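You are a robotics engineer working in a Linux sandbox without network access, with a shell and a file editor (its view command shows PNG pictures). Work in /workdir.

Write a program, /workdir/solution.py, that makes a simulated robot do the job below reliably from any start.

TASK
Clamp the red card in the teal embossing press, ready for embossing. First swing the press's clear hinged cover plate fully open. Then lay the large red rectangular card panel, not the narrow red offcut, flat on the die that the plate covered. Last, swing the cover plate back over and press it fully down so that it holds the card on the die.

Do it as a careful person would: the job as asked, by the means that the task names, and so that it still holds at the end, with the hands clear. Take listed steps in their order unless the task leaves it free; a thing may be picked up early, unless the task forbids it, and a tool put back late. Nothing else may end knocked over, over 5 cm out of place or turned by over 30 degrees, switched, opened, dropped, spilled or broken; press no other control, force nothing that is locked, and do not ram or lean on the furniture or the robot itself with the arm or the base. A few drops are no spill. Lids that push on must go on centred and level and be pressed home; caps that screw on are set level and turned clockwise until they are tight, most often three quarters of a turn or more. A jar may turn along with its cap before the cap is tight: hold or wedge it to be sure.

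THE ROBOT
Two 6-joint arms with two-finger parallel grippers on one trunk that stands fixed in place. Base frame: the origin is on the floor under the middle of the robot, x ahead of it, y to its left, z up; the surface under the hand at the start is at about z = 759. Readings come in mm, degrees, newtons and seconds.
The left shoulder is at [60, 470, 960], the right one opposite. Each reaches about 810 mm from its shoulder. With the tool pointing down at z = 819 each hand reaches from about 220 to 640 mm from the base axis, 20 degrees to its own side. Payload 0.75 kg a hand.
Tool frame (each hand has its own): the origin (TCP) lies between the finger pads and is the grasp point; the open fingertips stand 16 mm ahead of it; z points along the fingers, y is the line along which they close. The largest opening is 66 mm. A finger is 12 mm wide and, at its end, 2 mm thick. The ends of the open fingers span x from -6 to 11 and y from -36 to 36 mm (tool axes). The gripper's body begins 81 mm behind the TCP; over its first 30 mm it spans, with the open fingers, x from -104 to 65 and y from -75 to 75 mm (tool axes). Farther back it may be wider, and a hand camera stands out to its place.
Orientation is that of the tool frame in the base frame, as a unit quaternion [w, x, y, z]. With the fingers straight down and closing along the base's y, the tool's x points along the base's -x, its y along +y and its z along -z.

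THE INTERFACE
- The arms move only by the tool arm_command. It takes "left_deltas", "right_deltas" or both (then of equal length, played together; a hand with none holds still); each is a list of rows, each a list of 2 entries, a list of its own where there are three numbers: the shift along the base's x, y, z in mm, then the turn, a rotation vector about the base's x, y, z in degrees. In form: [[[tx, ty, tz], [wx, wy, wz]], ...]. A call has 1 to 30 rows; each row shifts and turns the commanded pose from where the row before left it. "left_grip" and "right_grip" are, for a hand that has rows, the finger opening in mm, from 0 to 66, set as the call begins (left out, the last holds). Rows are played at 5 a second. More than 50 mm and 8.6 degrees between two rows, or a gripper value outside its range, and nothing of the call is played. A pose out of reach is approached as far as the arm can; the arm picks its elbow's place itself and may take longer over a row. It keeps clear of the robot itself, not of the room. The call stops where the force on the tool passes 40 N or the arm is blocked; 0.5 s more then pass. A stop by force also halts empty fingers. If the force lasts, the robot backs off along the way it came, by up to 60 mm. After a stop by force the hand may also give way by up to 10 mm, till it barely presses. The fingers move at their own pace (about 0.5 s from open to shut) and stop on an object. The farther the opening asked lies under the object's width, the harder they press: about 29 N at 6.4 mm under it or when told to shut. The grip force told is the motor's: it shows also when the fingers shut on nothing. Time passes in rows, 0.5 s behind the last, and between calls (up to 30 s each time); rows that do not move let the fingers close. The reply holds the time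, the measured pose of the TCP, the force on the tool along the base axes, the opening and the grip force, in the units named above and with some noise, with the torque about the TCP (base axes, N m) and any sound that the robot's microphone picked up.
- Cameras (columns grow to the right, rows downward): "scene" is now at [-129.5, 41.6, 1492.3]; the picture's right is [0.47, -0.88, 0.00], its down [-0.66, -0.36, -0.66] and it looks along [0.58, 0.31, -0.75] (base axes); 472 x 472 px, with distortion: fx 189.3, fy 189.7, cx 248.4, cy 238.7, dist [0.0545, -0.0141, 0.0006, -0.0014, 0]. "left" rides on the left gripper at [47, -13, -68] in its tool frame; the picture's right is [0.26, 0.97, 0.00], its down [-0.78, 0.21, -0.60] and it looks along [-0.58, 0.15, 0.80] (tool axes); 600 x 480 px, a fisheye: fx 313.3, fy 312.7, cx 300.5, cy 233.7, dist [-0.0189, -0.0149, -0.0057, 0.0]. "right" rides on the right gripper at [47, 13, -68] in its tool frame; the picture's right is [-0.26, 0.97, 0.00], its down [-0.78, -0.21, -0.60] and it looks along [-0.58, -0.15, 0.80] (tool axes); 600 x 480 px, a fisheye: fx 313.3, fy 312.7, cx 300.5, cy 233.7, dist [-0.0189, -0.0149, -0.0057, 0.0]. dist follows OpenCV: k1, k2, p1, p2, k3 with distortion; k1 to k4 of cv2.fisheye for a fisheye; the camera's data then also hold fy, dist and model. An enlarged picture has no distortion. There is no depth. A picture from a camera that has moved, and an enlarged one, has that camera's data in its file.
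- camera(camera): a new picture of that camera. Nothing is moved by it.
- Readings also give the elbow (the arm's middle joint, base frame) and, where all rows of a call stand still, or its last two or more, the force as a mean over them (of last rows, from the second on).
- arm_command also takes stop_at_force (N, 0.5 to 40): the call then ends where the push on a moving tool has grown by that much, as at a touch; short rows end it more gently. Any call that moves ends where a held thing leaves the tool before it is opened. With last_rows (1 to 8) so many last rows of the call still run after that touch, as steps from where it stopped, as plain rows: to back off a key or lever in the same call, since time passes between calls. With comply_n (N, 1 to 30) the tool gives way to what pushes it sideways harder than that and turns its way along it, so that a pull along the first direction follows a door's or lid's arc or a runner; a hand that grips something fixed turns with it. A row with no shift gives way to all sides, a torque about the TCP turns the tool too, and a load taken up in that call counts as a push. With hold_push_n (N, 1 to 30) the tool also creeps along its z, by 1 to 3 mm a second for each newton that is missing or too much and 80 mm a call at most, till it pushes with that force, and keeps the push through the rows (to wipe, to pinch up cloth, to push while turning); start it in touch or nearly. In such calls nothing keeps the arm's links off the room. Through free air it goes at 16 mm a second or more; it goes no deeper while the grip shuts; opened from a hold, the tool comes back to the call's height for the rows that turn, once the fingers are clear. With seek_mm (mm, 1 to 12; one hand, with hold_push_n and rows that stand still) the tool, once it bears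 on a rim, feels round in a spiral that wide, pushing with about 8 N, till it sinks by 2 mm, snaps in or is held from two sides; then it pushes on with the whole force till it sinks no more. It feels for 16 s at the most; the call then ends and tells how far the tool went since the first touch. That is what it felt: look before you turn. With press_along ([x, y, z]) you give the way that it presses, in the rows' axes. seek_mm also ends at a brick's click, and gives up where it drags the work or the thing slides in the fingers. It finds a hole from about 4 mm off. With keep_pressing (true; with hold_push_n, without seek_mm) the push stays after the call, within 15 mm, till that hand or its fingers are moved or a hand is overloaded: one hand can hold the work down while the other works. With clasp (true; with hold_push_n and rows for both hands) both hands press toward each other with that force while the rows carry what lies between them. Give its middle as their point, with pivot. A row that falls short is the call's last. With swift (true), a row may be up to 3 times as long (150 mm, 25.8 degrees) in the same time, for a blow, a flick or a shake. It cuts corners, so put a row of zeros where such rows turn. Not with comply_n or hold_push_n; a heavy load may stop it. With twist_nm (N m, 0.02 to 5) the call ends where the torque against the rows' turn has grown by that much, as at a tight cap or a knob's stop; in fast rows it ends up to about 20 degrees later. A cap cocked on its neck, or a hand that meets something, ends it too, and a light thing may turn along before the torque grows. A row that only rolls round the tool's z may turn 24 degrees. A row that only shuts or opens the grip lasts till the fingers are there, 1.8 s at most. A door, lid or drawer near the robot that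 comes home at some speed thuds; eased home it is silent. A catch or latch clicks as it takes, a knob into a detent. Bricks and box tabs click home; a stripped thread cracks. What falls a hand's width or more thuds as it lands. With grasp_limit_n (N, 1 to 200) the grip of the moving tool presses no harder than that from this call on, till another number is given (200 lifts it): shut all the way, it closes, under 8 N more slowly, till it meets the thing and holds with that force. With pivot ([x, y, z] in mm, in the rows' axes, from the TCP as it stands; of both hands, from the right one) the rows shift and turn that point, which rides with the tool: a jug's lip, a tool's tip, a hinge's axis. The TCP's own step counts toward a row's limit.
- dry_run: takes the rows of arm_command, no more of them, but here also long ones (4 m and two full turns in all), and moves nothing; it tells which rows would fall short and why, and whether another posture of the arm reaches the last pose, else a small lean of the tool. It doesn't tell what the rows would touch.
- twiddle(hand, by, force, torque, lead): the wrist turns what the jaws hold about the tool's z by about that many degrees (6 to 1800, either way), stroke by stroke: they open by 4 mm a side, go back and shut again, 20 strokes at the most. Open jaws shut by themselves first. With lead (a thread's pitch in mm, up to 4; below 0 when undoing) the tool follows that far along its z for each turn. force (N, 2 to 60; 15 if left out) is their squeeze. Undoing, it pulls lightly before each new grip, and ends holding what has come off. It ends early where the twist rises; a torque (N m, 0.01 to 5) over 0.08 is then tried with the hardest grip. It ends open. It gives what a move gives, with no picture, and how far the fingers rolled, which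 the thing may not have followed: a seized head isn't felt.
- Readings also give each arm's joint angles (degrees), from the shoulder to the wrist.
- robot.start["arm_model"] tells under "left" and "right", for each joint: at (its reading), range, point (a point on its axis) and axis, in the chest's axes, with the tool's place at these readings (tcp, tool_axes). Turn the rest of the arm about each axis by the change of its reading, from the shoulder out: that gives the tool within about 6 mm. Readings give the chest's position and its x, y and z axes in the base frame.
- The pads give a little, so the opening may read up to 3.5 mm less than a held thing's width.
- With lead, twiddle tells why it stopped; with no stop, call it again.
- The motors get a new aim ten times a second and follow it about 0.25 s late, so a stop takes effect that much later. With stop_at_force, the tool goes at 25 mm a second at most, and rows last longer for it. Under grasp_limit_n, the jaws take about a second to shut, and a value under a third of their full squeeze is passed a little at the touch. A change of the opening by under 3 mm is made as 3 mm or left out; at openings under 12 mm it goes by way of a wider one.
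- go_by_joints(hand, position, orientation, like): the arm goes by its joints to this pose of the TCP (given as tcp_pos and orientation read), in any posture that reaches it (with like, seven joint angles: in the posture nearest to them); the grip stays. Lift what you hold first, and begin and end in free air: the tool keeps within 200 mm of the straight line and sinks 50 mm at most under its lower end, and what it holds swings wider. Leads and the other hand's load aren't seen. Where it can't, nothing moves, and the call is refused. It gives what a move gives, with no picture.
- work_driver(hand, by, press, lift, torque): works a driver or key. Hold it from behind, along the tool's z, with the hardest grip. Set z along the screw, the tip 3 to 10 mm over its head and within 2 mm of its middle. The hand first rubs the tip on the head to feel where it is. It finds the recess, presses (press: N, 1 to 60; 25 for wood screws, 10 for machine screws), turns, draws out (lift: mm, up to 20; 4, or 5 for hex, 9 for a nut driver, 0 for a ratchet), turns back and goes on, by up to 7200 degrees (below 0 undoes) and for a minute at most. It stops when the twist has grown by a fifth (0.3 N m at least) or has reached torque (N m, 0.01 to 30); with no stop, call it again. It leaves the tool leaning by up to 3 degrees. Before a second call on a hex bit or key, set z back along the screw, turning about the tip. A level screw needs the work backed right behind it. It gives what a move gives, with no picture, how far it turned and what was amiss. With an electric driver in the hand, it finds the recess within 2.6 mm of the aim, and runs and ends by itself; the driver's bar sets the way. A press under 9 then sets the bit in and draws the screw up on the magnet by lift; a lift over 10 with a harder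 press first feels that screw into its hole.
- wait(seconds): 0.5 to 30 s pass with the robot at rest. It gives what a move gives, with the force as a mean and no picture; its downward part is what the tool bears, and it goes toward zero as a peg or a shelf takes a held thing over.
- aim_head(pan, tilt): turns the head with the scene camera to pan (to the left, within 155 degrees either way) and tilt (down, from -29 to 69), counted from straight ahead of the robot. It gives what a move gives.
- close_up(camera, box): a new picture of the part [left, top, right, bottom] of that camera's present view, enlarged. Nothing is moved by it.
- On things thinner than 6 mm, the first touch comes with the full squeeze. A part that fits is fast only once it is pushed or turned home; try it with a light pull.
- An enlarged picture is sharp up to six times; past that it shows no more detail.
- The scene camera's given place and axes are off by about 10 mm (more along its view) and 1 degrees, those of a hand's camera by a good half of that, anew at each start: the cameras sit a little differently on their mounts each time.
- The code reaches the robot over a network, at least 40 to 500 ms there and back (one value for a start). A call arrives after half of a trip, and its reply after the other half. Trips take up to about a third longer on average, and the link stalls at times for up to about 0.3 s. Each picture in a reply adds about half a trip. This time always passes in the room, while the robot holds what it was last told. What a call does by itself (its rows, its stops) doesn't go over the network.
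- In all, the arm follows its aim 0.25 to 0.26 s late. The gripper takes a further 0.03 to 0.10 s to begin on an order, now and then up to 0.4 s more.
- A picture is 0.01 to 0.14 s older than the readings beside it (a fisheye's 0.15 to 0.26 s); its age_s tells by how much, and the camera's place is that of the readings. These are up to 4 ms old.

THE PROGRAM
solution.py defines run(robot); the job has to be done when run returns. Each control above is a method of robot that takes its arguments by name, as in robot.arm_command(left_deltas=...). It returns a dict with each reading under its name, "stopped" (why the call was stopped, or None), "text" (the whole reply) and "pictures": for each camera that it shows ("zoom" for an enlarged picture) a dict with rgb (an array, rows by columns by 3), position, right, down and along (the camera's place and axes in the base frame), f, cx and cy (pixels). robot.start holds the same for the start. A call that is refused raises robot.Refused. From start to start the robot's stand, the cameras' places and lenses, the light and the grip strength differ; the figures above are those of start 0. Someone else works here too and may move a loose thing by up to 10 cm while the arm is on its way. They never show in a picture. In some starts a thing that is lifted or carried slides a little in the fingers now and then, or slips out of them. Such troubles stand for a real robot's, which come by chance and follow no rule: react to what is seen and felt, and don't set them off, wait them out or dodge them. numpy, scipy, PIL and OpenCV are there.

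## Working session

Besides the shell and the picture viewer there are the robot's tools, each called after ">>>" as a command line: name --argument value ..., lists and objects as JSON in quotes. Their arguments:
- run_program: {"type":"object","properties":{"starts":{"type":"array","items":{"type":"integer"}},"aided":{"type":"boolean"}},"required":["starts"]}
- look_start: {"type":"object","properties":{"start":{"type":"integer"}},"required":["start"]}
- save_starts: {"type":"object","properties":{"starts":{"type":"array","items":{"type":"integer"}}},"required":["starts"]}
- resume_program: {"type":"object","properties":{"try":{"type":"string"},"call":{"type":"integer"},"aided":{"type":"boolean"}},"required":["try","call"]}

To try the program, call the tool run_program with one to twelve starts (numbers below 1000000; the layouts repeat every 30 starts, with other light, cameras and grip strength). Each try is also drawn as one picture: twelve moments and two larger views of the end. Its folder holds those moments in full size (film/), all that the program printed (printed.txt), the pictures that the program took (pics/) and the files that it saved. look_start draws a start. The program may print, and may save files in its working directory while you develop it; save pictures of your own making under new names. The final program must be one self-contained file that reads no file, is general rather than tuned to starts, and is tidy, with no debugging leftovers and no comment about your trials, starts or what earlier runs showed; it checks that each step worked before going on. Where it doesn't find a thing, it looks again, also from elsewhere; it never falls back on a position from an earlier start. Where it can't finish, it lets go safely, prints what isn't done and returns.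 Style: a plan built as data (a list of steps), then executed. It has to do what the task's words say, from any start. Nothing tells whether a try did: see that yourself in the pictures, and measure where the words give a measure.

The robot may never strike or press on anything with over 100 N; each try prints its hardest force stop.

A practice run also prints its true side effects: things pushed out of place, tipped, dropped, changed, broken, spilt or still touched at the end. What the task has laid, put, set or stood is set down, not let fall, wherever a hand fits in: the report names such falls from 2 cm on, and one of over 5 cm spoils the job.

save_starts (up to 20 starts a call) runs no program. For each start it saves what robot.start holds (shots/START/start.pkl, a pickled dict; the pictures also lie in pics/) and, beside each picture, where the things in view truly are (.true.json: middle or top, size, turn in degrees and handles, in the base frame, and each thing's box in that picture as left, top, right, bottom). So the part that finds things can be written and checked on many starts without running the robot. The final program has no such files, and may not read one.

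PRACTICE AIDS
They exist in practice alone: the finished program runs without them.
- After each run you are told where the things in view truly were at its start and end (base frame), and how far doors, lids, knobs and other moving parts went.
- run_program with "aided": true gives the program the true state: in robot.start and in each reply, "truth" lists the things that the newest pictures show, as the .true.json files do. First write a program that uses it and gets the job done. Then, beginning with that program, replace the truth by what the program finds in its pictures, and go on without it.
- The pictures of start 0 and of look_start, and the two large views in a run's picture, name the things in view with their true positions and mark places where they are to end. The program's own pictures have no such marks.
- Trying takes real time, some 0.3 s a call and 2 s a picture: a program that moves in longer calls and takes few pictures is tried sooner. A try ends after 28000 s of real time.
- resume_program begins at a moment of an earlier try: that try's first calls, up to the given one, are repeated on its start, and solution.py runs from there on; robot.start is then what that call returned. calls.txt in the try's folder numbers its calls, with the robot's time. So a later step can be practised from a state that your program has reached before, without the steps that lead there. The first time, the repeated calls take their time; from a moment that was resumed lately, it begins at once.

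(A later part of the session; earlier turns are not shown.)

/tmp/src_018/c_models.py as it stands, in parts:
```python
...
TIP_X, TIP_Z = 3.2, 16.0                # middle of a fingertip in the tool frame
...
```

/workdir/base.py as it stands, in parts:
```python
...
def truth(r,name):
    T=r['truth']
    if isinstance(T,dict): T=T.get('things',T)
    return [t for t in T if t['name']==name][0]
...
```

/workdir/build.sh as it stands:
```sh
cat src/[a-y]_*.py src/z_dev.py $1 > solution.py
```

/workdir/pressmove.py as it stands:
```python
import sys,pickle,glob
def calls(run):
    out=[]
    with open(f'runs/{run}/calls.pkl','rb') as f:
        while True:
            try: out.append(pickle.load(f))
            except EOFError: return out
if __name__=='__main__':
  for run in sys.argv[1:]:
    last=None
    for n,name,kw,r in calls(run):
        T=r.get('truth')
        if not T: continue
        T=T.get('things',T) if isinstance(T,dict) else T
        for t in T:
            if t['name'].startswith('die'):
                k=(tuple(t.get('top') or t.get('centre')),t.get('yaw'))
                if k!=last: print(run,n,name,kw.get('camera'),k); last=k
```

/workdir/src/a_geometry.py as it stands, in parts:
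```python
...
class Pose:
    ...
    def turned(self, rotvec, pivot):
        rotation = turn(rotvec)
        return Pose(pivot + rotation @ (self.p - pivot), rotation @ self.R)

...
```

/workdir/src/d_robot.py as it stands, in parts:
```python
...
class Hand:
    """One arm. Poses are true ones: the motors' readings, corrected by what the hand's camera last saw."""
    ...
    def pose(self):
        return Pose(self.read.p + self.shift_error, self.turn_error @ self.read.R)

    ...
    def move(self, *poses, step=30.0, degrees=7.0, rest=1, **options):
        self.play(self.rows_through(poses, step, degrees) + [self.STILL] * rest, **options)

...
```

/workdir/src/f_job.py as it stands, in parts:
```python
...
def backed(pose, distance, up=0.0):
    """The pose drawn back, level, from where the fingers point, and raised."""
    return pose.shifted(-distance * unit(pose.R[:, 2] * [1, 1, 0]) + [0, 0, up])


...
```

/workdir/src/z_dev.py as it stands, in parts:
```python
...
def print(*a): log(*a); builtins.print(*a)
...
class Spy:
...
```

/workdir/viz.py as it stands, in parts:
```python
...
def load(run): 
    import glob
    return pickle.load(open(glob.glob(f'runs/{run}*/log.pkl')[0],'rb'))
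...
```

```bash
cd /workdir && cat src/b_vision.py src/c_models.py src/e_find.py; cat summ.py; cat rel.py; cat cardmove.py; cat ex.sh; cat lg.sh; ls runs
```

```text
# ---------------------------------------------------------------- pictures and outline fitting

DARK, LIGHT, RED, TEAL = range(4)


class View:
    """A picture with its camera; its colours are balanced so that the desk is white."""

    def __init__(self, picture):
        u, _, vt = np.linalg.svd(np.column_stack([picture[k] for k in ("right", "down", "along")]))
        self.camera = Pose(np.array(picture["position"], float), u @ vt)
        self.focal = vec(picture["f"], picture.get("fy", picture["f"]))
        self.centre = vec(picture["cx"], picture["cy"])
        self.fisheye = picture.get("model") == "fisheye"
        self.dist = np.zeros(5)
        self.dist[:len(picture.get("dist", []))] = picture.get("dist", [])
        self.size = vec(*picture["rgb"].shape[1::-1])
        self.hidden = np.zeros(picture["rgb"].shape[:2], bool)
        rgb = picture["rgb"].astype(np.float32)
        lowest = rgb.min(axis=2)
        white = np.median(rgb[lowest >= np.percentile(lowest, 85)], axis=0)
        self.rgb = cv2.GaussianBlur(rgb / np.maximum(white, 1), (0, 0), 0.7)
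        light, red = self.rgb.mean(axis=2), self.rgb[..., 0] - self.rgb[..., 1]
        self.layers = [-light, light, 1.5 * red, -2.5 * red]

    def red(self):
        return self.rgb[..., 0] > 1.5 * self.rgb[..., 1:].max(axis=2) + 0.03

    def teal(self):
        red, green, blue = self.rgb.transpose(2, 0, 1)
        return (np.minimum(green, blue) > 1.25 * red + 0.02) & (blue < 1.45 * green)

    def hide(self, mask, margin):
        self.hidden |= cv2.dilate(mask.astype(np.uint8), np.ones((2 * margin + 1,) * 2, np.uint8)) > 0
        return self

    def project(self, points):
        x, y, z = self.camera.inverse()(np.atleast_2d(points)).T
        k = self.dist
        if self.fisheye:
            radius = np.maximum(np.hypot(x, y), 1e-9)
            a = np.minimum(np.arctan2(radius, z), 1.3)
            scale = a * (1 + k[0] * a ** 2 + k[1] * a ** 4 + k[2] * a ** 6 + k[3] * a ** 8) / radius
            x, y = x * scale, y * scale
        else:
            x, y = x / np.maximum(z, 1), y / np.maximum(z, 1)
            r2 = np.minimum(x * x + y * y, 3)
            scale = 1 + k[0] * r2 + k[1] * r2 ** 2 + k[4] * r2 ** 3
            x, y = (x * scale + 2 * k[2] * x * y + k[3] * (r2 + 2 * x * x),
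                    y * scale + k[2] * (r2 + 2 * y * y) + 2 * k[3] * x * y)
        return np.column_stack([x, y]) * self.focal + self.centre

    def on_level(self, pixels, height):
        """The points at the given height that these pixels show."""
        pixels = np.asarray(pixels, float).reshape(-1, 1, 2)
        matrix = np.array([[self.focal[0], 0, self.centre[0]], [0, self.focal[1], self.centre[1]], [0, 0, 1]])
        if self.fisheye:
            flat = cv2.fisheye.undistortPoints(pixels, matrix, self.dist[:4])
        else:
            flat = cv2.undistortPoints(pixels, matrix, self.dist)
        rays = np.column_stack([flat.reshape(-1, 2), np.ones(len(pixels))]) @ self.camera.R.T
        return self.camera.p + rays * ((height - self.camera.p[2]) / rays[:, 2:])

    def shows(self, points):
        pixels = self.project(points)
        inside = np.all((pixels > 5) & (pixels < self.size - 6), axis=1)
        if self.fisheye:
            inside &= np.linalg.norm(pixels - self.centre, axis=1) < 290
        columns, rows = np.clip(pixels, 0, self.size - 1).astype(int).T
        return inside & ~self.hidden[rows, columns]

    def values(self, layer, pixels):
        grid = pixels.reshape(len(pixels), -1, 2).astype(np.float32)
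        found = cv2.remap(self.layers[layer], grid, None, cv2.INTER_LINEAR, borderMode=cv2.BORDER_REPLICATE)
        return found.reshape(pixels.shape[:-1])


@dataclass
class Outline:
    """Points on a thing's edges: the edge's direction, its inner side and what that side looks like."""
    points: np.ndarray
    along: np.ndarray
    inward: np.ndarray
    layer: np.ndarray

    def __getitem__(self, keep):
        return Outline(self.points[keep], self.along[keep], self.inward[keep], self.layer[keep])

    def __add__(self, other):
        return Outline(*(np.concatenate([a, b]) for a, b in zip(vars(self).values(), vars(other).values())))

    def __len__(self):
        return len(self.points)


def joined(outlines):
    return sum(outlines[1:], outlines[0])


def edge(start, end, inward, layer, step=3.0):
    start, end = np.array(start, float), np.array(end, float)
    count = max(2, int(np.linalg.norm(end - start) / step))
    points = start + np.outer((np.arange(count) + 0.5) / count, end - start)
    return Outline(points, np.tile(unit(end - start), (count, 1)), np.tile(unit(inward), (count, 1)),
                   np.full(count, layer))


def rectangle(half_x, half_y, height, layer, step=3.0):
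    corners = [vec(sx * half_x, sy * half_y, height) for sx, sy in ((-1, -1), (1, -1), (1, 1), (-1, 1))]
    return joined([edge(a, b, np.cross([0, 0, 1], b - a), layer, step)
                   for a, b in zip(corners, corners[1:] + corners[:1])])


def box_silhouette(box, eye, layer, step=3.0, radius=0.0):
    """The edges that bound a box, rounded by radius, as seen from eye."""
    low, high = np.array(box[0], float) + radius, np.array(box[1], float) - radius
    edges = []
    for axis, side_a, side_b in itertools.product(range(3), (-1, 1), (-1, 1)):
        a, b = (axis + 1) % 3, (axis + 2) % 3
        start = low.copy()
        start[a], start[b] = (high if side_a > 0 else low)[a], (high if side_b > 0 else low)[b]
        if (side_a * (eye[a] - start[a]) > 0) == (side_b * (eye[b] - start[b]) > 0):
            continue
        end = start.copy()
        end[axis] = high[axis]
        inward = unit(np.cross(end - start, eye - start))
        inward *= np.sign(inward @ ((low + high) / 2 - start))
        edges.append(edge(start - radius * inward, end - radius * inward, inward, layer, step))
    return joined(edges)


def behind_box(points, eye, box):
    """Which points the box hides from eye."""
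    rays = points - eye
    rays[np.abs(rays) < 1e-6] = 1e-6
    first, second = (np.array(box[0]) - eye) / rays, (np.array(box[1]) - eye) / rays
    enter, leave = np.minimum(first, second).max(axis=1), np.maximum(first, second).min(axis=1)
    return (enter < leave) & (enter < 1) & (leave > 0)


def in_picture(view, outline, pose):
    """The outline's pixels, and there the picture's directions along it and into the thing."""
    pixels = view.project(pose(outline.points))
    along = unit(view.project(pose(outline.points + outline.along)) - pixels)
    across = along[:, ::-1] * [1, -1]
    inward = view.project(pose(outline.points + outline.inward)) - pixels
    return pixels, along, across * np.where(np.sum(across * inward, axis=1) < 0, -1, 1)[:, None]


def find_edges(view, outline, pose, reach):
    """For each outline point the nearest clear edge across it: its pixel, normal and contrast."""
    pixels, along, across = in_picture(view, outline, pose)
    steps = np.arange(-reach - 1.5, reach + 1.6, 0.5)
    grid = (pixels[:, None, None] + across[:, None, None] * steps[None, :, None, None]
            + along[:, None, None] * vec(-2, -1, 0, 1, 2)[None, None, :, None])
    profile = np.zeros(grid.shape[:2])
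    for layer in np.unique(outline.layer):
        rows = outline.layer == layer
        profile[rows] = view.values(layer, grid[rows]).mean(axis=2)
    rise, steps = profile[:, 4:] - profile[:, :-4], steps[2:-2]
    middle = rise[:, 1:-1]
    peaks = np.where((middle >= rise[:, :-2]) & (middle >= rise[:, 2:]), middle, 0)
    best = np.argmax(peaks * np.exp(-0.5 * (steps[1:-1] / reach) ** 2), axis=1)
    rows = np.arange(len(best))
    before, top, after = (rise[rows, best + i] for i in range(3))
    offset = steps[best + 1] + np.clip(0.25 * (before - after) / np.minimum(before - 2 * top + after, -1e-6), -.5, .5)
    return pixels + across * offset[:, None], across, peaks[rows, best]


def coarse_matches(view, outline, poses, reach):
    """The outline's pixels in each pose, shifted to where they match best; the best match comes first."""
    pixels, _, across = in_picture(view, outline, poses[0])
    shifts = np.array(list(itertools.product(np.arange(-reach, reach + 1, 3), repeat=2)), int)
    width, height = view.size.astype(int)
    slopes = np.zeros((len(view.layers), height, width, 2), np.float32)
    for layer in np.unique(outline.layer):
        slopes[layer] = np.dstack(np.gradient(cv2.GaussianBlur(view.layers[layer], (0, 0), 2.0))[::-1])
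    matches = []
    for pose in poses:
        shape = view.project(pose(outline.points))
        shape += pixels.mean(axis=0) - shape.mean(axis=0)
        at = np.clip(np.rint(shape).astype(int) + shifts[:, None], 0, [width - 1, height - 1])
        rise = np.einsum("spi,pi->sp", slopes[outline.layer, at[..., 1], at[..., 0]], across)
        scores = np.tanh(rise / 0.02).mean(axis=1) - 0.02 * np.sum(shifts ** 2, axis=1) / reach ** 2
        matches.append((scores.max(), shape + shifts[scores.argmax()]))
    return [shape for _, shape in sorted(matches, key=lambda match: -match[0])]


def fit(view, outline_from, guess, pivot, spread, search=0):
    """Fits a thing's outline to a picture; returns its pose and the share of the outline that matches.

    outline_from gives the outline as seen from a place in the thing's frame. spread holds how far
    the guess may be off: shifts along, and turns about, the base's axes through pivot. search is
    how many pixels from the guess the thing is looked for.
    """
    def posed(x):
        return guess.turned(x[3:] * spread[3:], pivot).shifted(x[:3] * spread[:3])

    def visible(x):
        outline = outline_from(posed(x).inverse()(view.camera.p))
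        return outline[view.shows(posed(x)(outline.points))]

    def solve(x, outline, pixels, normals, weights, slack):
        def misfit(y):
            return np.sum((view.project(posed(y)(outline.points)) - pixels) * normals, axis=1)
        for _ in range(4):
            miss = misfit(x)
            slope = np.column_stack([(misfit(x + 1e-3 * e) - miss) / 1e-3 for e in np.eye(6)])
            w = weights / (1 + (miss / slack) ** 2) ** 2
            x = x - np.linalg.solve(slope.T @ (slope * w[:, None]) + np.eye(6), slope.T @ (w * miss) + x)
        return x, misfit(x)

    def refined(x):
        for reach in (8, 6, 5, 4, 3, 3):
            outline = visible(x)
            if len(outline) < 20:
                return guess, 0.0
            pixels, normals, contrast = find_edges(view, outline, posed(x), reach)
            x, miss = solve(x, outline, pixels, normals, np.clip(contrast / 0.1, 0, 1) ** 2, reach / 2)
        return posed(x), float(np.mean((np.abs(miss) < 1.5) & (contrast > 0.015)))

    spread, beginnings = np.array(spread, float), [np.zeros(6)]
    sparse = visible(beginnings[0])
    if search and len(sparse) >= 20:
        sparse = sparse[::1 + len(sparse) // 150]
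        poses = [guess] + [posed(x) for x in np.random.default_rng(0).normal(size=(60, 6))]
        normals = in_picture(view, sparse, guess)[2]
        beginnings += [solve(beginnings[0], sparse, pixels, normals, np.full(len(sparse), 0.1), 1e3)[0]
                       for pixels in coarse_matches(view, sparse, poses, search)[:6]]
    return max(map(refined, beginnings), key=lambda found: found[1])


# ---------------------------------------------------------------- shapes of the things

DESK_Z = 759.0
DIE_HEIGHT = 40.0                       # above the desk

# The press, from the middle of the die's top: x toward the rollers, y away from the hinge.
DIE_HALF = vec(72, 56)
BASE = ((-103, -91, -35), (353, 91, -13.7))
BED = ((-95.6, -66, -10.7), (95.6, 66, -3))
HOUSING = ((78, -98, -40), (175, 98, 73))
RACK = ((-137, 65, -15), (120, 75, -4))
TAB = ((-106.2, 20.3, 0.8), (-86.7, 60.2, 4.6))
PLATE = ((-88, -64, 0), (88, 64, 3))
HINGE = vec(0, -64, 3)
OPEN_ANGLE = 108.0

CARD_HALF = vec(66.5, 51)
CARD = ((*-CARD_HALF, 0), (*CARD_HALF, 0))
TIP_X, TIP_Z = 3.2, 16.0                # middle of a fingertip in the tool frame


def cover_at(angle):
    """The cover's pose in the press's frame."""
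    return level_pose([0, 0, 0]).turned([angle, 0, 0], HINGE)


def grown(box, margin):
    return vec(*box[0]) - margin, vec(*box[1]) + margin


def moved(outline, pose):
    return Outline(pose(outline.points), outline.along @ pose.R.T, outline.inward @ pose.R.T, outline.layer)


def tab_outline(eye, angle):
    cover = cover_at(angle)
    return moved(box_silhouette(TAB, cover.inverse()(eye), DARK, 1.5, radius=0.5), cover)


def card_outline(eye):
    return rectangle(*CARD_HALF, 0, RED, 3)


def press_outline(eye, angle, card=None):
    """The press's plain edges with the cover at about this angle, and those of a card that lies on it.

    The tab's edges count only where the cover is at rest, the card's only where the cover is up.
    """
    def uncovered(outline, pose, box):
        return outline[~behind_box(pose.inverse()(outline.points), pose.inverse()(eye), box)]

    base = box_silhouette(BASE, eye, TEAL, 4, radius=6)
    base = base[(base.points[:, 0] < 70) & ~behind_box(base.points, eye, grown(BED, 3))]
    ends = box_silhouette(BED, eye, RED, 3, radius=1) + rectangle(80, 63, -0.5, DARK, 4)
    outline = base + ends[np.abs(ends.along[:, 1]) > 0.5] + rectangle(*DIE_HALF, 0, LIGHT, 4)
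    if card:
        outline = uncovered(outline, card, grown(CARD, 2))
    if card and angle:
        outline += moved(card_outline(eye), card.shifted([0, 0, 0.5]))
    at_rest = angle in (0, OPEN_ANGLE)
    for part in (TAB, PLATE) if angle else (TAB,):
        outline = uncovered(outline, cover_at(angle), grown(part, 1.5 if at_rest else 5))
    if at_rest:
        outline += tab_outline(eye, angle)
    return outline[~behind_box(outline.points, eye, HOUSING) & ~behind_box(outline.points, eye, RACK)]


def finger_lines(opening, side):
    """A fingertip's corners, and the directions in which the finger's edges run back from them."""
    y = side * opening / 2
    return ((vec(-1.7, y, TIP_Z), vec(-0.36, side * 0.1, -1)),
            (vec(8.1, y + side * 2.1, TIP_Z), vec(0.2, side * 0.42, -1)))


def finger_outline(eye, opening):
    edges = []
    for side in (-1, 1):
        (inner, back), (outer, flank) = finger_lines(opening, side)
        edges += [edge(inner + [1.2, 0, 0], inner + [8.6, 0, 0], [0, 0, -1], DARK, 0.8),
                  edge(inner + 2 * back, inner + 50 * back, [1, side, 0], DARK, 2),
                  edge(outer + 2 * flank, outer + 28 * flank, [-1, 0, -1], DARK, 1.5)]
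    return joined(edges)


def finger_mask(view, tool, opening):
    """The part of a hand's picture that its fingers fill."""
    mask = np.zeros(view.rgb.shape[:2], np.uint8)
    for side in (-1, 1):
        points = [corner + length * direction * [1, spread, 1] for corner, direction in finger_lines(opening, side)
                  for length in range(0, 76, 5) for spread in (1, 1.8)]
        cv2.fillConvexPoly(mask, cv2.convexHull(np.rint(view.project(tool(points))).astype(np.int32)), 1)
    return mask


# ---------------------------------------------------------------- finding the press and the card

def corners_of(box):
    return np.array(list(itertools.product(*zip(*box))), float)


def blobs(mask, least):
    """The pixels of each patch of the mask, the largest first."""
    count, labels, stats, _ = cv2.connectedComponentsWithStats(mask.astype(np.uint8))
    order = sorted(range(1, count), key=lambda i: -stats[i, cv2.CC_STAT_AREA])
    return [np.argwhere(labels == i)[:, ::-1] for i in order if stats[i, cv2.CC_STAT_AREA] >= least]


def bounding_rectangle(points):
    """The long and the short side of the least rectangle round the points, and the long side's yaw."""
    _, sides, yaw = cv2.minAreaRect(points[:, :2].astype(np.float32))
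    return max(sides), min(sides), (yaw + 90 * (sides[0] < sides[1]) + 90) % 180 - 90


def rough_press(view):
    """The press's pose from the near end of the picture's largest teal patch, or None."""
    teal = cv2.morphologyEx(view.teal().astype(np.uint8), cv2.MORPH_OPEN, np.ones((2, 2)))
    patches = blobs(cv2.morphologyEx(teal, cv2.MORPH_CLOSE, np.ones((11, 11))), 300)
    if not patches:
        return None
    points = view.on_level(patches[0], DESK_Z + 20)
    pose = level_pose([0, 0, DESK_Z + DIE_HEIGHT], bounding_rectangle(points)[2])
    ahead, aside, _ = pose.inverse()(points).T
    middle = np.mean(np.percentile(aside[ahead < ahead.min() + 80], [1, 99]))
    return Pose(pose([ahead.min() - BASE[0][0], middle, 0]), pose.R)


def cover_angle(view, press):
    """The cover's angle, near one of the two places where it rests, from its dark tab; or None."""
    def score(angle):
        outline = tab_outline(press.inverse()(view.camera.p), angle)
        pixels, _, across = in_picture(view, outline, press)
        contrast = view.values(DARK, pixels + 1.5 * across) - view.values(DARK, pixels - 1.5 * across)
        return np.mean(np.tanh(contrast / 0.1))

    angle = max([*np.arange(-2, 20, 0.5), *np.arange(OPEN_ANGLE - 10, OPEN_ANGLE + 4, 0.5)], key=score)
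    return float(angle) if score(angle) > 0.4 else None


def find_press(head, last):
    """The press's pose and its cover's angle, or None; the head's camera is corrected by the press."""
    rough = rough_press(head.look())
    for guess in filter(None, (last, rough)):
        view = head.zoom(guess(corners_of(((-125, -115, -40), (100, 105, 10)))).tolist()
                         + guess(cover_at(OPEN_ANGLE)(corners_of(grown(TAB, 10)))).tolist())
        view.hide(view.red(), 2)
        seen, match = max((fit(view, partial(press_outline, angle=angle), guess, guess.p, (20, 20, 15, 1, 1, 5), 60)
                           for angle in (0, OPEN_ANGLE)), key=lambda found: found[1])
        angle = cover_angle(view, seen)
        if match > 0.65 and angle is not None:
            press = level_pose(view.on_level(view.project(seen.p), DESK_Z + DIE_HEIGHT)[0], seen.yaw)
            head.correct(press @ seen.inverse())
            return press, angle
    return None


def rough_cards(view):
    """Poses of the red patches that have the card's shape and, at a height near the desk's, its size."""
    for pixels in blobs(view.red(), 150):
        length, width, yaw = bounding_rectangle(view.on_level(pixels, DESK_Z))
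        eye = view.camera.p[2]
        height = eye - (eye - DESK_Z) * np.sqrt(4 * CARD_HALF.prod() / (length * width))
        if 1.1 < length / width < 1.55 and -50 < height - DESK_Z < 220:
            middle = view.on_level(pixels, height).mean(axis=0)
            if 200 < middle[0] < 580 and abs(middle[1]) < 620:
                yield level_pose(middle, yaw)


def card_corners(card, margin=0):
    return card(corners_of(grown(CARD, vec(margin, margin, 0))))


def find_card(head):
    """The pose of the card where it lies level, or None."""
    for guess in rough_cards(head.look()):
        view = head.zoom(card_corners(guess, 30))
        card, match = fit(view, card_outline, guess, guess.p, (40, 40, 40, 0.3, 0.3, 5), search=20)
        if match > 0.85:
            return level_pose(card.p, card.yaw)
    return None
import sys,glob,re
from pressmove import calls
K={'get':'G','see':'S','swing the cover plate o':'O','take':'T','lay':'L','seat':'N','swing the cover plate b':'C','press':'P','let':'X'}
for d in sorted(glob.glob(f'runs/{sys.argv[1]}*'),key=lambda s:(s[:8],int(s.split('start')[1]))):
    L=open(d+'/log.txt').read().split('\n')
    steps=''.join(K[next(k for k in K if l[5:].startswith(k))] for l in L if l.startswith('STEP'))
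    laid=[re.search(r'laid (.*) pressed',l).group(1).replace(', 0.0]',']').replace(', -0.0]',']').replace(' ','') for l in L if l.startswith('SURVEY') and 'laid None' not in l]
    fol=[l.split()[-1] for l in L if 'FOLLOW' in l]
    fits=[(float(l.split()[2]),l.split()[0],l.split()[1][:5],'scene' in [m for m in L[:i] if ' camera ' in m or 'close_up' in m][-1] if any(' camera ' in m for m in L[:i]) else False) for i,l in enumerate(L) if l.strip().startswith('fit')]
    low=[f[:3] for f in fits if f[0]<.85 and not (f[3] and f[2]=='press')]
    step='';F={}
    for l in L:
        if l.startswith('STEP'): step=K[next(k for k in K if l[5:].startswith(k))]
        elif m:=re.search(r' F \[(.*?)\]',l): F[step]=max(F.get(step,0),sum(float(x)**2 for x in m.group(1).split(','))**.5)
    notes=[l.split()[0]+l[l.index('] ',l.index(' q '))+1:][:90].replace("  ['heard:",'').replace("']",'') for l in L if ' q [' in l and l[l.index(']',l.index(' q '))+1:].strip()]
    print(d[5:],steps,*laid[:1],'>',*fol,'>',*laid[-1:],'F',''.join('%s%.0f'%x for x in F.items() if x[0] in 'OTLNC'),*low[:4],notes[:3] or '')
    for l in open(d+'/printed.txt').read().split('\n'):
        if l and 'is clamped' not in l: print('     ',l[:200])
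import sys,glob,re
for d in sorted(sum([glob.glob(f'runs/{a}*') for a in sys.argv[1:]],[]),key=lambda s:(s[:8],int(s.split('start')[1]))):
    L=open(d+'/log.txt').read().split('\n')
    i=[k for k,l in enumerate(L) if l.startswith('STEP lay')][0]
    j=[k for k,l in enumerate(L) if k>i and l.startswith('SURVEY')][0]
    S=L[i:j]
    g=[k for k,l in enumerate(S) if re.search(r' op (29|30)\.',l)][0]
    out=[]
    for k in range(g+1,len(S)-1):
        if ' l d ' in S[k] and 'miss' in S[k+1]:
            m=[float(x) for x in re.search(r'miss \[(.*?)\]',S[k+1]).group(1).split()]
            q=re.search(r' q \[(.*?)\]',S[k]).group(1).split()[4]
            out.append('%2.0f,%2.0f,%2.0f'%tuple(m))
            if len(out)==2: q6=q
    print(d[5:].ljust(11),'q6',q6,'|'.join(out[:-1]),L[j].split('laid')[1].split('pressed')[0].replace(' ',''))
import sys
from pressmove import calls
for run in sys.argv[1:]:
    last=None
    for n,name,kw,r in calls(run):
        T=r.get('truth')
        if not T: continue
        T=T.get('things',T) if isinstance(T,dict) else T
        for t in T:
            if t['name']=='card panel':
                k=(tuple(t.get('centre')),t.get('yaw'),t.get('tilt'))
                if k!=last: print(run[4:],n,'t',r.get('time_s'),name[:8],k,'L',r.get('left_tcp_pos'),r.get('left_opening')); last=k
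# sh ex.sh RUN FROMCALL TOCALL
awk -v a=$2 -v b=$3 '/^  #/{n=substr($1,2)+0} n>=a&&n<=b' runs/$1/log.txt | grep -v "d \[0 0 0\]" | grep -v " camera " | sed 's/ op [0-9.]* q/ q/; s/  */ /g' | awk '/^ miss/{printf "%s",$0;next}{printf "\n%s",$0}' | cut -c1-${4:-160}; echo
sed -n "${2:-1},${3:-999}p" runs/$1/log.txt | grep -v "d \[0 0 0\]" | grep -v " camera " | sed 's/ op [0-9.]* q/ q/; s/  */ /g' | awk '/^ miss/{printf "%s",$0;next}{printf "\n%s",$0}' | cut -c1-${4:-190}; echo
002_start1
004_start0
005_start0
006_start0
007_start0
008_start0
009_start0
009_start1
009_start2
010_start0
011_start0
011_start1
012_start0
012_start1
013_start0
013_start1
014_start1
015_start0
015_start1
015_start2
016_start2
016_start3
016_start4
016_start5
016_start6
016_start7
017_start2
017_start4
017_start7
017_start9
018_start10
018_start11
018_start12
018_start13
018_start14
018_start15
018_start16
018_start17
018_start18
018_start19
018_start20
018_start8
019_start10
019_start15
019_start17
019_start20
019_start21
019_start8
020_start15
020_start17
020_start22
020_start23
020_start24
020_start25
020_start26
020_start27
```

```bash
cd /workdir && python3 rel.py 018 019 020; python3 summ.py 020; python3 summ.py 019
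```

```text
018_start8  q6 -16 -0, 3,-3| 2, 1, 2|-1, 0, 0| 0, 1,-1| 1,-1, 3 ([1.1,-4.9,0.0],3.5)
018_start10 q6 -12 -1, 2,-3| 0,-2, 4|-0, 0,-1| 1, 2,-2|-0,-2, 3 ([4.2,-4.4,-0.0],-0.1)
018_start11 q6 -14  2,-0,-1|-1, 2,-0|-0,-1, 2| 0, 2, 2 ([2.3,-4.6,-0.0],0.4)
018_start12 q6 -11 -1, 2,-4| 1, 1, 0|-1,-1, 1| 1, 0, 1 ([-3.4,6.7,0.0],-1.9)
018_start13 q6 -16 -1, 0,-2| 0, 0, 2|-1,-0,-0| 2, 0, 2 ([2.6,-3.2,-0.0],1.6)
018_start14 q6 -10 -0, 2,-4| 0, 1, 0| 1,-1, 0|-1, 2,-0 ([4.4,-1.6,-0.0],-1.7)
018_start15 q6 -17  1, 2,-3| 2, 1, 3|-0,-0,-1|-1, 0,-1| 2, 1, 1 ([0.4,-4.3,-0.0],0.8)
018_start16 q6 -12  0, 2,-4| 2,-0, 2| 1,-2, 2| 2,-0, 2|-1,-0, 1|-1,-1, 2|-2, 5,-9 ([7.2,-2.5,-0.0],-2.3)
018_start17 q6 -14  0, 3,-7|-1,-1, 2|-1, 0,-1| 3,-0, 3 ([-0.7,-2.6,-0.0],2.0)
018_start18 q6 -16  0, 2,-1| 1, 0, 0|-2,-0,-1| 2, 0, 2 ([1.0,-3.0,-0.0],1.6)
018_start19 q6 -16  2, 2,-2| 1, 2, 2|-1, 0,-1| 0,-0, 2 ([-0.2,-2.7,-0.0],2.0)
018_start20 q6 -10  0, 3,-2| 2, 1, 2|-2,-1, 2| 2, 1, 2 ([1.6,-3.0,-0.0],1.7)
019_start8  q6 -17  0, 2,-4| 2, 1, 0|-2,-1, 1| 2,-0, 1 ([0.3,-4.0,-0.0],0.9)
019_start10 q6 -12 -3, 2,-5|-1,-2, 4| 3, 4,-2|-1,-3, 2| 2, 2,-1|-1, 2,-2|-0, 1,-1|-2,-3, 2| 0, 0, 1 ([-2.0,-5.0,-0.0],8.6)
019_start15 q6 -14  2, 1,-2| 2, 1, 2|-2, 1,-1| 2,-1, 1 ([-0.9,-3.3,-0.0],1.6)
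019_start17 q6 -14  2, 3,-3|-1,-1, 3|-0, 2,-1| 1, 0,-2| 1, 0, 3 ([-0.6,-4.7,0.0],1.8)
019_start20 q6 -11 -1, 2,-3| 1, 1, 2|-1,-2, 2| 2, 1, 2 ([4.4,-4.8,-0.0],1.6)
019_start21 q6 -14  0, 3,-2| 1,-0, 3| 2,-1, 3| 2,-1, 3| 2,-0, 3| 2,-0, 2| 2, 0, 2|-3,-2, 3|-0,-2, 2 ([3.9,-4.7,-0.0],0.6)
020_start15 q6 -18  2, 1,-0| 0, 1, 1| 1,-0,-0| 0, 1, 1 ([-1.8,-3.4,-0.0],1.5)
020_start17 q6 -15 -0, 2,-5| 1, 2, 1| 1, 1,-1|-1,-2, 2 ([-6.1,0.1,-0.0],1.7)
020_start22 q6 -17  1, 3,-3| 0, 0, 0|-1, 1,-1| 0,-1, 2 ([-21.6,10.7,0.0],2.8)
020_start23 q6 -16  1, 0,-1| 1, 1, 1|-0,-1, 0| 1, 2, 2 ([-6.4,0.1,-0.0],4.2)
020_start24 q6 -17  0, 3,-2| 0, 2, 1|-3,-1,-1| 2, 1, 1 ([5.3,-3.3,-0.0],-0.8)
020_start25 q6 -12  1, 3,-2|-0, 1,-0| 1,-0, 0| 1, 1, 2 ([-19.3,19.2,0.0],-1.6)
020_start26 q6 -10  1, 0,-1| 2, 0, 3|-2,-2, 3| 0, 2, 1 ([-0.0,-1.9,-0.0],2.8)
020_start27 q6 -17  2, 2,-1| 2, 1, 2|-1,-2, 2|-2, 1,-3 ([0.9,-2.2,-0.0],1.1)
020_start15 GOTLNCP ([-1.8,-3.4],1.5) > 0.1 -0.0 3.8 > ([-1.3,-0.6],0.2) F O22T16L16N20C18 (0.83, 'fit48', 'press') ['#154 thud']
020_start17 GOTLNCP ([-6.1,0.1],1.7) > -2.4 -1.3 2.4 > ([-2.4,0.3],0.7) F O19T19L18N19C18 (0.76, 'fit12', 'press') ['#154 thud']
020_start22 GOTLNCP ([-21.6,10.7],2.8) > -19.5 -18.2 -0.8 3.5 > ([-0.0,0.3],1.0) F O21T17L16N18C19 ["#97  ['left hand out of reach, approached as far as the arm can: row 25 (row 25: joint 5 at i", '#156 thud']
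020_start23 GOTLNCP ([-6.4,0.1],4.2) > -5.1 -3.5 -0.1 1.9 > ([1.3,0.7],2.2) F O23T16L17N19C21 (0.84, 'fit52', 'press') ["#100  ['left hand out of reach, approached as far as the arm can: row 25 (row 25: joint 5 at i", '#159 thud']
020_start24 GOTLNCP ([5.3,-3.3],-0.8) > -0.7 -1.9 3.7 > ([0.2,-0.5],-0.2) F O21T16L16N18C18 ['#154 thud']
020_start25 GOTLNCP ([-19.3,19.2],-1.6) > -16.2 -15.2 1.7 > ([1.4,3.3],-0.4) F O22T16L16N17C19 
020_start26 GOTLNCP ([-0.0,-1.9],2.8) > 0.1 -0.0 3.0 > ([-0.1,-0.3],1.3) F O19T15L13N17C19 (0.84, 'fit09', 'press') 
020_start27 GOTLCP ([0.9,-2.2],1.1) > > ([0.9,-2.2],1.1) F O21T17L17C19 ['#127 thud']
019_start8 GOTLNCP ([0.3,-4.0],0.9) > -0.1 0.2 2.4 > ([-2.1,-0.5],-0.0) F O20T17L17N18C20 (0.67, 'fit26', 'press') 
019_start10 GOTLNNCP ([-2.0,-5.0],8.6) > -9.0 -10.8 -4.8 -2.7 -3.0 -1.5 -0.1 0.0 0.4 0.3 0.9 1.7 > ([0.8,0.6],2.2) F O18T18L18N21C17 (0.84, 'fit24', 'press') (0.83, 'fit41', 'press') (0.8, 'fit43', 'press') (0.83, 'fit45', 'press') 
019_start15 GOTLNCP ([-0.9,-3.3],1.6) > 0.1 -0.1 2.2 > ([-0.6,-1.9],0.0) F O31T17L17N20C18 ['#152 thud']
019_start17 GOTLNCP ([-0.6,-4.7],1.8) > -0.0 0.0 4.1 > ([-0.0,0.1],-0.0) F O28T18L18N22C18 
019_start20 GOTLNCP ([4.4,-4.8],1.6) > -1.7 -3.8 3.0 > ([-1.2,-0.5],0.6) F O25T17L17N19C20 
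019_start21 GOTLNCP ([3.9,-4.7],0.6) > 0.0 0.0 4.4 > ([0.4,1.0],-0.0) F O19T17L15N23C17 
```

```bash
cd /workdir && python3 cardmove.py 020_start22 | head -30; grep -n "STEP\|SURVEY" runs/020_start22/log.txt; grep -n "STEP\|SURVEY" runs/020_start25/log.txt | head -12; sh ex.sh 020_start22 86 98 200; cat kin.py | head -60
```

```text
start22 0 t 0.0 start ((400.0, 300.0, 857.0), -90.0, 0) L [350.7, 228.1, 1079.5] 65.9
start22 73 t 103.5 arm_comm ((400.0, 300.0, 858.0), -90.0, 0) L [326.5, 333.4, 865.0] 0.0
start22 74 t 105.5 arm_comm ((400.0, 301.0, 886.0), -90.0, 1) L [325.5, 333.7, 892.4] 0.0
start22 80 t 113.4 arm_comm ((408.0, 20.0, 874.0), -92.0, 16) L [333.0, 53.5, 894.9] 0.0
start22 81 t 114.3 arm_comm ((408.0, 20.0, 873.0), -92.0, 16) L [333.0, 53.0, 894.6] 0.0
start22 83 t None close_up ((408.0, 20.0, 874.0), -92.0, 16) L None None
start22 84 t 117.8 arm_comm ((406.0, 21.0, 836.0), -91.0, 16) L [329.7, 53.0, 857.5] 0.0
start22 85 t 118.7 arm_comm ((406.0, 20.0, 836.0), -91.0, 16) L [329.8, 52.8, 857.6] 0.0
start22 88 t 121.1 arm_comm ((405.0, 21.0, 823.0), -91.0, 16) L [328.3, 52.7, 844.9] 0.0
start22 92 t 124.5 arm_comm ((404.0, 22.0, 815.0), -90.0, 11) L [328.7, 52.0, 845.5] 30.0
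start22 93 t 126.4 arm_comm ((402.0, 24.0, 808.0), -90.0, 10) L [329.7, 55.8, 834.0] 30.0
start22 94 t 127.9 arm_comm ((399.0, 19.0, 806.0), -86.0, 7) L [331.5, 53.5, 828.0] 30.0
start22 95 t 129.7 arm_comm ((392.0, 25.0, 805.0), -87.0, 5) L [322.9, 61.0, 827.1] 30.0
start22 96 t 131.6 arm_comm ((382.0, 32.0, 803.0), -88.0, 4) L [310.0, 73.6, 829.9] 30.0
start22 97 t 137.3 arm_comm ((383.0, 31.0, 800.0), -87.0, 0) L [273.8, 453.3, 1036.6] 30.0
start22 113 t 161.2 arm_comm ((384.0, 29.0, 800.0), -87.0, 0) L [368.1, 36.5, 819.4] 55.9
start22 116 t 166.8 arm_comm ((400.0, 19.0, 800.0), -89.0, 0) L [386.1, 26.4, 819.1] 56.2
start22 119 t 170.2 arm_comm ((404.0, 20.0, 799.0), -89.0, 0) L [391.5, 27.4, 818.1] 56.2
start22 122 t 176.3 arm_comm ((405.0, 20.0, 799.0), -89.0, 0) L [342.5, 62.7, 988.7] 55.9
1:STEP get the hands ready
21:SURVEY angle -1.0 loose ([419.5, 288.2, 855.8], -0.5) held False laid None pressed False
22:STEP swing the cover plate open
98:SURVEY angle 108.0 loose ([419.3, 288.3, 856.7], -0.5) held False laid None pressed False
99:STEP take the card
141:SURVEY angle 108.0 loose ([419.3, 288.3, 856.7], -0.5) held True laid None pressed False
142:STEP lay the card on the die
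184:SURVEY angle 108.0 loose ([419.3, 288.3, 856.7], -0.5) held False laid ([-21.6, 10.7, 0.0], 2.8) pressed False
185:STEP seat the card in the die's frame
236:SURVEY angle 108.0 loose ([419.3, 288.3, 856.7], -0.5) held False laid ([-0.0, 0.3, -0.0], 1.0) pressed False
237:STEP swing the cover plate back
297:SURVEY angle -1.0 loose ([419.3, 288.3, 856.7], -0.5) held False laid ([-0.0, 0.3, -0.0], 1.0) pressed False
298:STEP press the cover plate down
319:SURVEY angle -1.0 loose ([419.3, 288.3, 856.7], -0.5) held False laid ([-0.0, 0.3, -0.0], 1.0) pressed True
1:STEP get the hands ready
21:SURVEY angle -1.0 loose ([409.7, 307.6, 855.0], 0.2) held False laid None pressed False
22:STEP swing the cover plate open
100:SURVEY angle 108.0 loose ([410.0, 307.6, 855.3], 0.2) held False laid None pressed False
101:STEP take the card
143:SURVEY angle 108.0 loose ([410.0, 307.6, 855.3], 0.2) held True laid None pressed False
144:STEP lay the card on the die
188:SURVEY angle 108.0 loose ([410.0, 307.6, 855.3], 0.2) held False laid ([-19.3, 19.2, 0.0], -1.6) pressed False
189:STEP seat the card in the die's frame
233:SURVEY angle 108.0 loose ([410.0, 307.6, 855.3], 0.2) held False laid ([1.4, 3.3, -0.0], -0.4) pressed False
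234:STEP swing the cover plate back
296:SURVEY angle -1.0 loose ([410.0, 307.6, 855.3], 0.2) held False laid ([1.4, 3.3, -0.0], -0.4) pressed False

 fit28 press_outline 0.90 shift [-2.6 -0.6 2.3] turn [ 0.5 -2.7 0.1] at [422.8 8.4 803.3] 0.2s
 #87 close_up scene cover 108.0 bed 0.0 card [406.0, 20.0, 836.0] -91.0 16
 fit29 card_outline 0.94 shift [ 0.2 -0. 1.9] turn [ 0.8 -3. 0.2] at [423.6 8.8 835.4] 0.3s
 #88 t121.1 l d [ -1.2 -0.1 -12. ] p [328.3, 52.7, 844.9] F [-5.1, 6.2, 8.9] q [ 52 32 129 -17 -56 96]  miss [-0.3 0. -0.7] [ 0.3 -0. 0.3]
 fit30 press_outline 0.86 shift [-0.1 -0.1 0.7] turn [-0. -1. 0.1] at [423.4 8.4 800.5] 0.0s
 #91 close_up scene cover 108.0 bed 0.0 card [405.0, 21.0, 823.0] -91.0 16
 fit31 card_outline 0.95 shift [0.7 0.1 1.4] turn [ 0. -1.2 0.2] at [422.9 9.1 822.4] 0.3s
 #93 t126.4 l d [ 2.5 -1.7 6.1] p [329.7, 55.8, 834.0] F [-0.5, 3.9, -12.2] q [ 58 27 127 4 -35 81]  miss [ 0.7 2.9 -3.3] [ 0.4 -0.2 -0.5]
 #94 t127.9 l d [ 1.3 -2.4 -6.3] p [331.5, 53.5, 828.0] F [0.9, -0.1, -8.0] q [ 63 25 119 61 -17 35]  miss [0.5 0.1 0.3] [ 0.5 -0.6 0.3]
 #95 t129.7 l d [-10.1 11.4 -4.5] p [322.9, 61.0, 827.1] F [6.9, -11.6, -9.1] q [ 63 24 121 57 -16 40]  miss [-1. 0.6 -0.6] [ 0.2 0.2 -0.3]
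 #96 t131.6 l d [-11.9 13.7 1.6] p [310.0, 73.6, 829.9] F [7.0, -9.9, -10.6] q [ 64 22 125 54 -19 45]  miss [ 0.4 -0.8 2.2] [-0.2 -0.3 0.5]
 #97 t137.3 l d [-39.1 404.6 194.2] p [273.8, 453.3, 1036.6] F [-3.3, -9.2, 1.0] q [ -51 -12 146 -114 -104 127] ['left hand out of reach, approached as far as the arm can: row 25 (row 25: joint 5 at i

from dev import *
from lib import fk,ik
M=pickle.load(open('shots/0/start.pkl','rb'))['arm_model']
np.set_printoptions(precision=0,suppress=True,linewidth=150)
def follow(side,poses,q=None,n=6,show=True):
    m=M[side];q=np.array(m['at']) if q is None else q;cur=Pose(*fk(m,q));u,_,vt=np.linalg.svd(cur.R);cur.R=u@vt
    for name,P in poses:
        w=rotvec_of(P.R@cur.R.T);worst=0;m6=999;q0=q
        for t in np.linspace(0,1,n+1)[1:]:
            q,e=ik(m,cur.p+(P.p-cur.p)*t,turn(w*t)@cur.R,q);worst=max(worst,e);m6=min(m6,abs(q[5]))
        cur=P
        if show: print(f'  {name:8s}',q[[0,1,3,4,5,6]],'err %.0f'%worst,'min|j6| %.0f'%m6,'wrist',P.p-200*P.R[:,2])
    return q
if __name__=='__main__':
  for y0 in(-30,70):
    print('right',y0);O=vec(405,y0,799)
    for yaw,pitch in((35,35),(45,30)):
        T=Pose(O+[-108,25,8],hand_axes(yaw,pitch,-90))
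        ps=[('park',Pose(vec(330,-300,1020),hand_axes(0,90,0))),('over',T.shifted([0,-30,100])),('tab',T)]
        for a in(45,90,108): ps.append((str(a),Pose(T.turned([a,0,0],O+[0,-64,3]).p,hand_axes(yaw,pitch,-90+a))))
        follow('right',ps)
    print('left',y0)
    for yaw in(-45,-55):
        C=Pose(vec(400-60,y0+280+45,857),hand_axes(yaw,0,90));D=Pose(O+[-60,45,35],hand_axes(yaw,12,90))
        follow('left',[('park',Pose(vec(350,y0+380,1050),hand_axes(0,90,0))),('over',Pose(C.p+[0,30,100],hand_axes(yaw,30,90))),('pre',C.shifted(-50*C.R[:,2])),('card',C),('up',C.shifted([0,0,50])),('over',D.shifted([0,0,60])),('die',D),('steep',Pose(D.p,hand_axes(yaw,40,90)))])
```

```bash
cd /workdir && head -30 e9.py; echo ----; head -20 e8.py; echo; sed -n 88,100p runs/020_start22/calls.txt | cut -c1-200; grep -n "op 30" runs/020_start25/log.txt | cut -c1-150 | head; grep -n "op 29\|op 30" runs/020_start17/log.txt | grep " l d" | cut -c1-150 | head -7
```

```text
_reach = Job.reach_tab
def _rt(self, angle):
    _reach(self, angle); r = self.right.robot
    for name, d in (('down', [0, 0, -4]), ('back', [-4, 0, 0])):
        t = r.dry_run(right_deltas=[[d, [0, 0, 0]]] * 12)['text']
        log('MARGIN', angle, name, [l[:70] for l in t.split('\n') if 'short' in l])
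Job.reach_tab = _rt
_run = run
def run(robot): _run(Spy(robot))
----
def SEE(job): job.head.zoom(card_corners(job.press, 50))
def run(robot):
    job=Job(Spy(robot))
    for step in PLAN[:4]:
        step.act(job); print(step.name, step.check(job), job.angle)
    for goal in (level_pose([-14,10,0],8),level_pose([0,0,0])):
        card=job.card_on_press(); log('CARD',card.p,card.yaw)
        job.slide_card(card,goal)
    card=job.card_on_press(); log('CARD',card.p,card.yaw)
    job.left.swing(READY['left'],READY_JOINTS['left'])
    for step in PLAN[4:]:
        step.act(job); print(step.name, step.check(job), job.angle)

88 121.1 s arm_command
89 122.0 s arm_command
90 122.2 s camera
91 122.6 s close_up
92 124.5 s arm_command
93 126.4 s arm_command
94 127.9 s arm_command
95 129.7 s arm_command
96 131.6 s arm_command
97 137.3 s arm_command
98 137.5 s camera
99 137.9 s close_up
100 140.1 s camera
168:  #94 t123.5 l d [0 0 0] p [364.6, 80.0, 849.8] F [-4.3, 4.5, 7.0] op 30.0 q [ 48  32 130 -13 -58  97]  
169:  #95 t125.4 l d [ 2.3 -0.5  5.2] p [365.4, 85.0, 838.7] F [-0.5, 3.5, -10.2] op 30.0 q [ 53  25 127   6 -32  87]  
171:  #96 t127.0 l d [ 1.2 -2.5 -7.5] p [366.5, 83.6, 830.8] F [0.2, 0.0, -6.1] op 30.0 q [ 56  24 118  69 -12  33]  
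173:  #97 t128.5 l d [-10.   10.   -3.9] p [360.0, 89.3, 831.4] F [9.1, -10.0, -8.7] op 30.0 q [ 56  22 120  67 -12  36]  
175:  #98 t130.6 l d [-13.6  14.5   0.5] p [345.5, 104.0, 833.0] F [8.8, -11.1, -7.0] op 30.0 q [ 57  20 125  56 -13  48]  
177:  #99 t136.5 l d [-26.9 385.4 193. ] p [318.9, 482.5, 1038.6] F [-5.7, -9.6, 1.0] op 30.0 q [ -50   -8  141 -107  -98  137]  
190:  #105 t143.6 l d [0 0 0] p [355.7, 101.3, 988.3] F [-8.4, 13.3, -4.0] op 30.0 q [53  7 98 -5 49 12]  
172:  #96 t130.3 l d [0 0 0] p [350.9, 17.5, 848.5] F [1.0, -1.0, 0.3] op 30.1 q [ 54  35 120 -10 -51  98]  
173:  #97 t132.0 l d [ 5.6 -5.3 12.4] p [351.6, 21.1, 834.2] F [-0.5, 4.2, -11.6] op 30.1 q [ 59  31 117  14 -28  79]  
175:  #98 t133.6 l d [ 2.1 -1.9 -4.2] p [354.4, 20.7, 831.0] F [-0.2, 1.4, -6.5] op 30.1 q [ 62  29 107  94 -15   9]  
177:  #99 t135.2 l d [-10.1   9.7  -5.5] p [347.2, 27.5, 829.4] F [7.4, -13.4, -9.6] op 30.1 q [ 62  28 110  89 -14  15]  
179:  #100 t137.1 l d [-13.7  13.5   0.9] p [331.1, 38.1, 831.9] F [9.0, -12.8, -8.5] op 30.1 q [ 64  26 114  82 -16  23]  
181:  #101 t143.7 l d [ -1.5 432.1 192.9] p [330.9, 465.2, 1043.0] F [-7.2, -10.7, 0.1] op 30.1 q [ -44   -7  140 -105  -97  136]  
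194:  #107 t151.7 l d [0 0 0] p [355.6, 18.3, 986.1] F [-9.0, 14.1, -3.5] op 30.1 q [59 20 81 -8 54 16]  
```

```bash
cd /workdir && python3 - <<'E'
import pickle
s=pickle.load(open('shots/22/start.pkl','rb'))
open('x_model.py','w').write('MODEL='+repr(s['arm_model'])+'\n')
E
cat > x1.py <<'E'
def card(r):
    k = r.truth.get('card panel', {}); return k.get('centre'), k.get('yaw'), k.get('tilt')
def run(robot):
    robot.start.setdefault('arm_model', MODEL)
    r = Spy(robot); h = Hand(r, 'left'); h.way = np.zeros(7)
    h.move(); builtins.print('start', card(r), h.pose.p, h.joints)
    P = h.pose
    lower = P([TIP_X, 15, TIP_Z])
    def go(name, *poses, **kw):
        h.move(*poses, **kw); builtins.print(name, card(r), h.pose.p, h.joints[[0,1,3,4,5,6]], 'tip', h.pose([TIP_X, 15, TIP_Z]))
    VARIANT(h, P, lower, go)
E
cat > v1.py <<'E'
def VARIANT(h, P, lower, go):
    for d in (4, 8, 12, 16, 20, 25, 30, 35, 40, 45, 50): go(d, backed(P, d), step=5)
E
cat x_model.py x1.py v1.py > xx.py; sh build.sh xx.py
```

```text
(no output)
```

>>> resume_program --try "020_start22" --call 94 --aided true

```text
start 22: the program ran to its end; ended at 144 s after 12 calls; force stops 0; side effects: none; picture: runs/021_start22/film.png
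truly, at the start (base frame, mm): press cover plate middle [403.0, 21.0, 801.0], turned to -0.0 degrees (shut 0.0, open 108.0); card panel middle [400.0, 300.0, 857.0], turned -90.0 degrees; die of the embossing press top [405.0, 20.0, 799.0], turned -90.0 degrees; floating hinge of the press cover middle [405.0, -44.0, 801.0], slid to -0.3 (shut 0.0, open 1.0); press bed middle [405.0, 22.0, 794.0], slid to 0.0 (shut 0.0, open 250.0); roller bearings middle [530.0, 20.0, 823.0], slid to -0.0 (shut 0.0, open 3.0); press roller middle [530.0, 20.0, 820.0], turned to -0.0 degrees (shut 0.0, open 360.0); pen pot middle [400.0, 300.0, 808.0], turned -90.0 degrees; embossing press middle [530.0, 20.0, 815.0], turned -90.0 degrees; press crank middle [530.0, 146.0, 809.0], turned to 0.0 degrees (shut 0.0, open 1800.0)
truly, at the end (base frame, mm): press cover plate middle [403.0, -64.0, 863.0], turned to 108.0 degrees (shut 0.0, open 108.0); card panel middle [397.0, 22.0, 800.0], turned -87.0 degrees; die of the embossing press top [405.0, 20.0, 799.0], turned -90.0 degrees; press bed middle [405.0, 22.0, 794.0], slid to 0.0 (shut 0.0, open 250.0); floating hinge of the press cover middle [405.0, -44.0, 801.0], slid to -0.6 (shut 0.0, open 1.0); pen pot middle [400.0, 300.0, 808.0], turned -90.0 degrees; press crank middle [530.0, 146.0, 809.0], turned to 0.1 degrees (shut 0.0, open 1800.0); roller bearings middle [530.0, 20.0, 823.0], slid to -0.0 (shut 0.0, open 3.0); press roller middle [530.0, 20.0, 820.0], turned to -0.0 degrees (shut 0.0, open 360.0); embossing press middle [530.0, 20.0, 815.0], turned -90.0 degrees; gift tag middle [676.0, 223.0, 769.0], turned -124.0 degrees; cover of the winter card middle [648.0, 380.0, 763.0], turned to -0.0 degrees (shut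 0.0, open 170.0); winter card middle [648.0, 380.0, 762.0], turned -90.0 degrees
truly, parts that move: press cover plate turns from 0 (shut) to 108 (open) degrees: -0 at the start, -0 to 108 on the way, 108 at the end; floating hinge of the press cover slides from 0 (shut) to 1 (open) mm: -0.3 at the start, -0.6 to 1.2 on the way, -0.6 at the end; press bed slides from 0 (shut) to 250 (open) mm: 0 at the start, 0 to 0 on the way, 0 at the end; roller bearings slides from 0 (shut) to 3 (open) mm: -0 at the start, -0 to -0 on the way, -0 at the end; press roller turns from 0 (shut) to 360 (open) degrees: -0 at the start, -0 to -0 on the way, -0 at the end; press crank turns from 0 (shut) to 1800 (open) degrees: 0 at the start, 0 to 0.1 on the way, 0.1 at the end; cover of the winter card turns from 0 (shut) to 170 (open) degrees: -0 at the start, -0 to -0 on the way, -0 at the end
start ([399.0, 19.0, 806.0], -86.0, 8) [331.6  53.1 828.3] [ 62.7  24.9   0.  118.5  61.5 -16.6  35.4]
4 ([399.0, 18.0, 810.0], -86.0, 12) [328.2  51.1 837.2] [ 63.2  23.6 118.9  62.3 -16.6  34.6] tip [328.5  49.4 815.1]
8 ([396.0, 23.0, 806.0], -87.0, 5) [325.1  57.9 830.6] [ 63.2  23.8 120.5  58.5 -17.4  39. ] tip [325.3  56.2 808.5]
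12 ([396.0, 24.0, 803.0], -88.0, 4) [324.   62.1 827.3] [ 63.2  23.8 120.9  60.  -17.5  37.4] tip [324.1  60.8 805.2]
16 ([397.0, 22.0, 800.0], -87.0, 1) [320.2  64.5 826.5] [ 63.7  23.5 121.9  58.9 -18.2  38.8] tip [320.4  63.2 804.4]
20 ([397.0, 22.0, 800.0], -87.0, 1) [316.7  65.7 828.9] [ 64.   22.8 122.5  59.6 -18.2  38.5] tip [316.9  64.4 806.8]
25 ([397.0, 22.0, 800.0], -87.0, 1) [312.8  70.1 828.7] [ 64.1  22.1 124.   56.  -18.5  42.1] tip [312.9  68.7 806.6]
30 ([397.0, 22.0, 800.0], -87.0, 1) [310.   73.9 828.1] [ 64.4  21.8 125.   55.2 -19.2  43.8] tip [310.   72.3 806. ]
35 ([397.0, 22.0, 800.0], -87.0, 1) [305.8  76.6 829.4] [ 65.1  21.1 126.   56.7 -19.9  42.3] tip [306.1  75.2 807.3]
40 ([397.0, 22.0, 800.0], -87.0, 1) [302.1  79.8 828.7] [ 65.2  20.7 126.8  55.8 -19.9  43.2] tip [302.3  78.5 806.6]
45 ([397.0, 22.0, 800.0], -87.0, 1) [297.8  82.8 828.2] [ 65.7  20.3 128.   54.3 -20.6  45.3] tip [298.   81.4 806.1]
50 ([397.0, 22.0, 800.0], -87.0, 1) [295.   86.9 828.1] [ 65.8  19.7 129.1  53.5 -21.   46.4] tip [295.2  85.5 806. ]
```

```bash
cd /workdir && sed -i 's/h.way = np.zeros(7)/h.way = vec(1,-1,0,-1,1,1,-1)/' x1.py && cat > v1.py <<'E'
def VARIANT(h, P, lower, go):
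    go(12, backed(P, 10), step=5)
    Q = backed(P, 10); tip = Q([TIP_X, 15, TIP_Z])
    for a in (15, 30, 45): go(('roll', a), Q.turned(-a * Q.R[:, 2], tip), step=5)
    go(32, backed(Q.turned(-45 * Q.R[:, 2], tip), 20), step=5)
E
cat x_model.py x1.py v1.py > xx.py; sh build.sh xx.py
```

```text
(no output)
```

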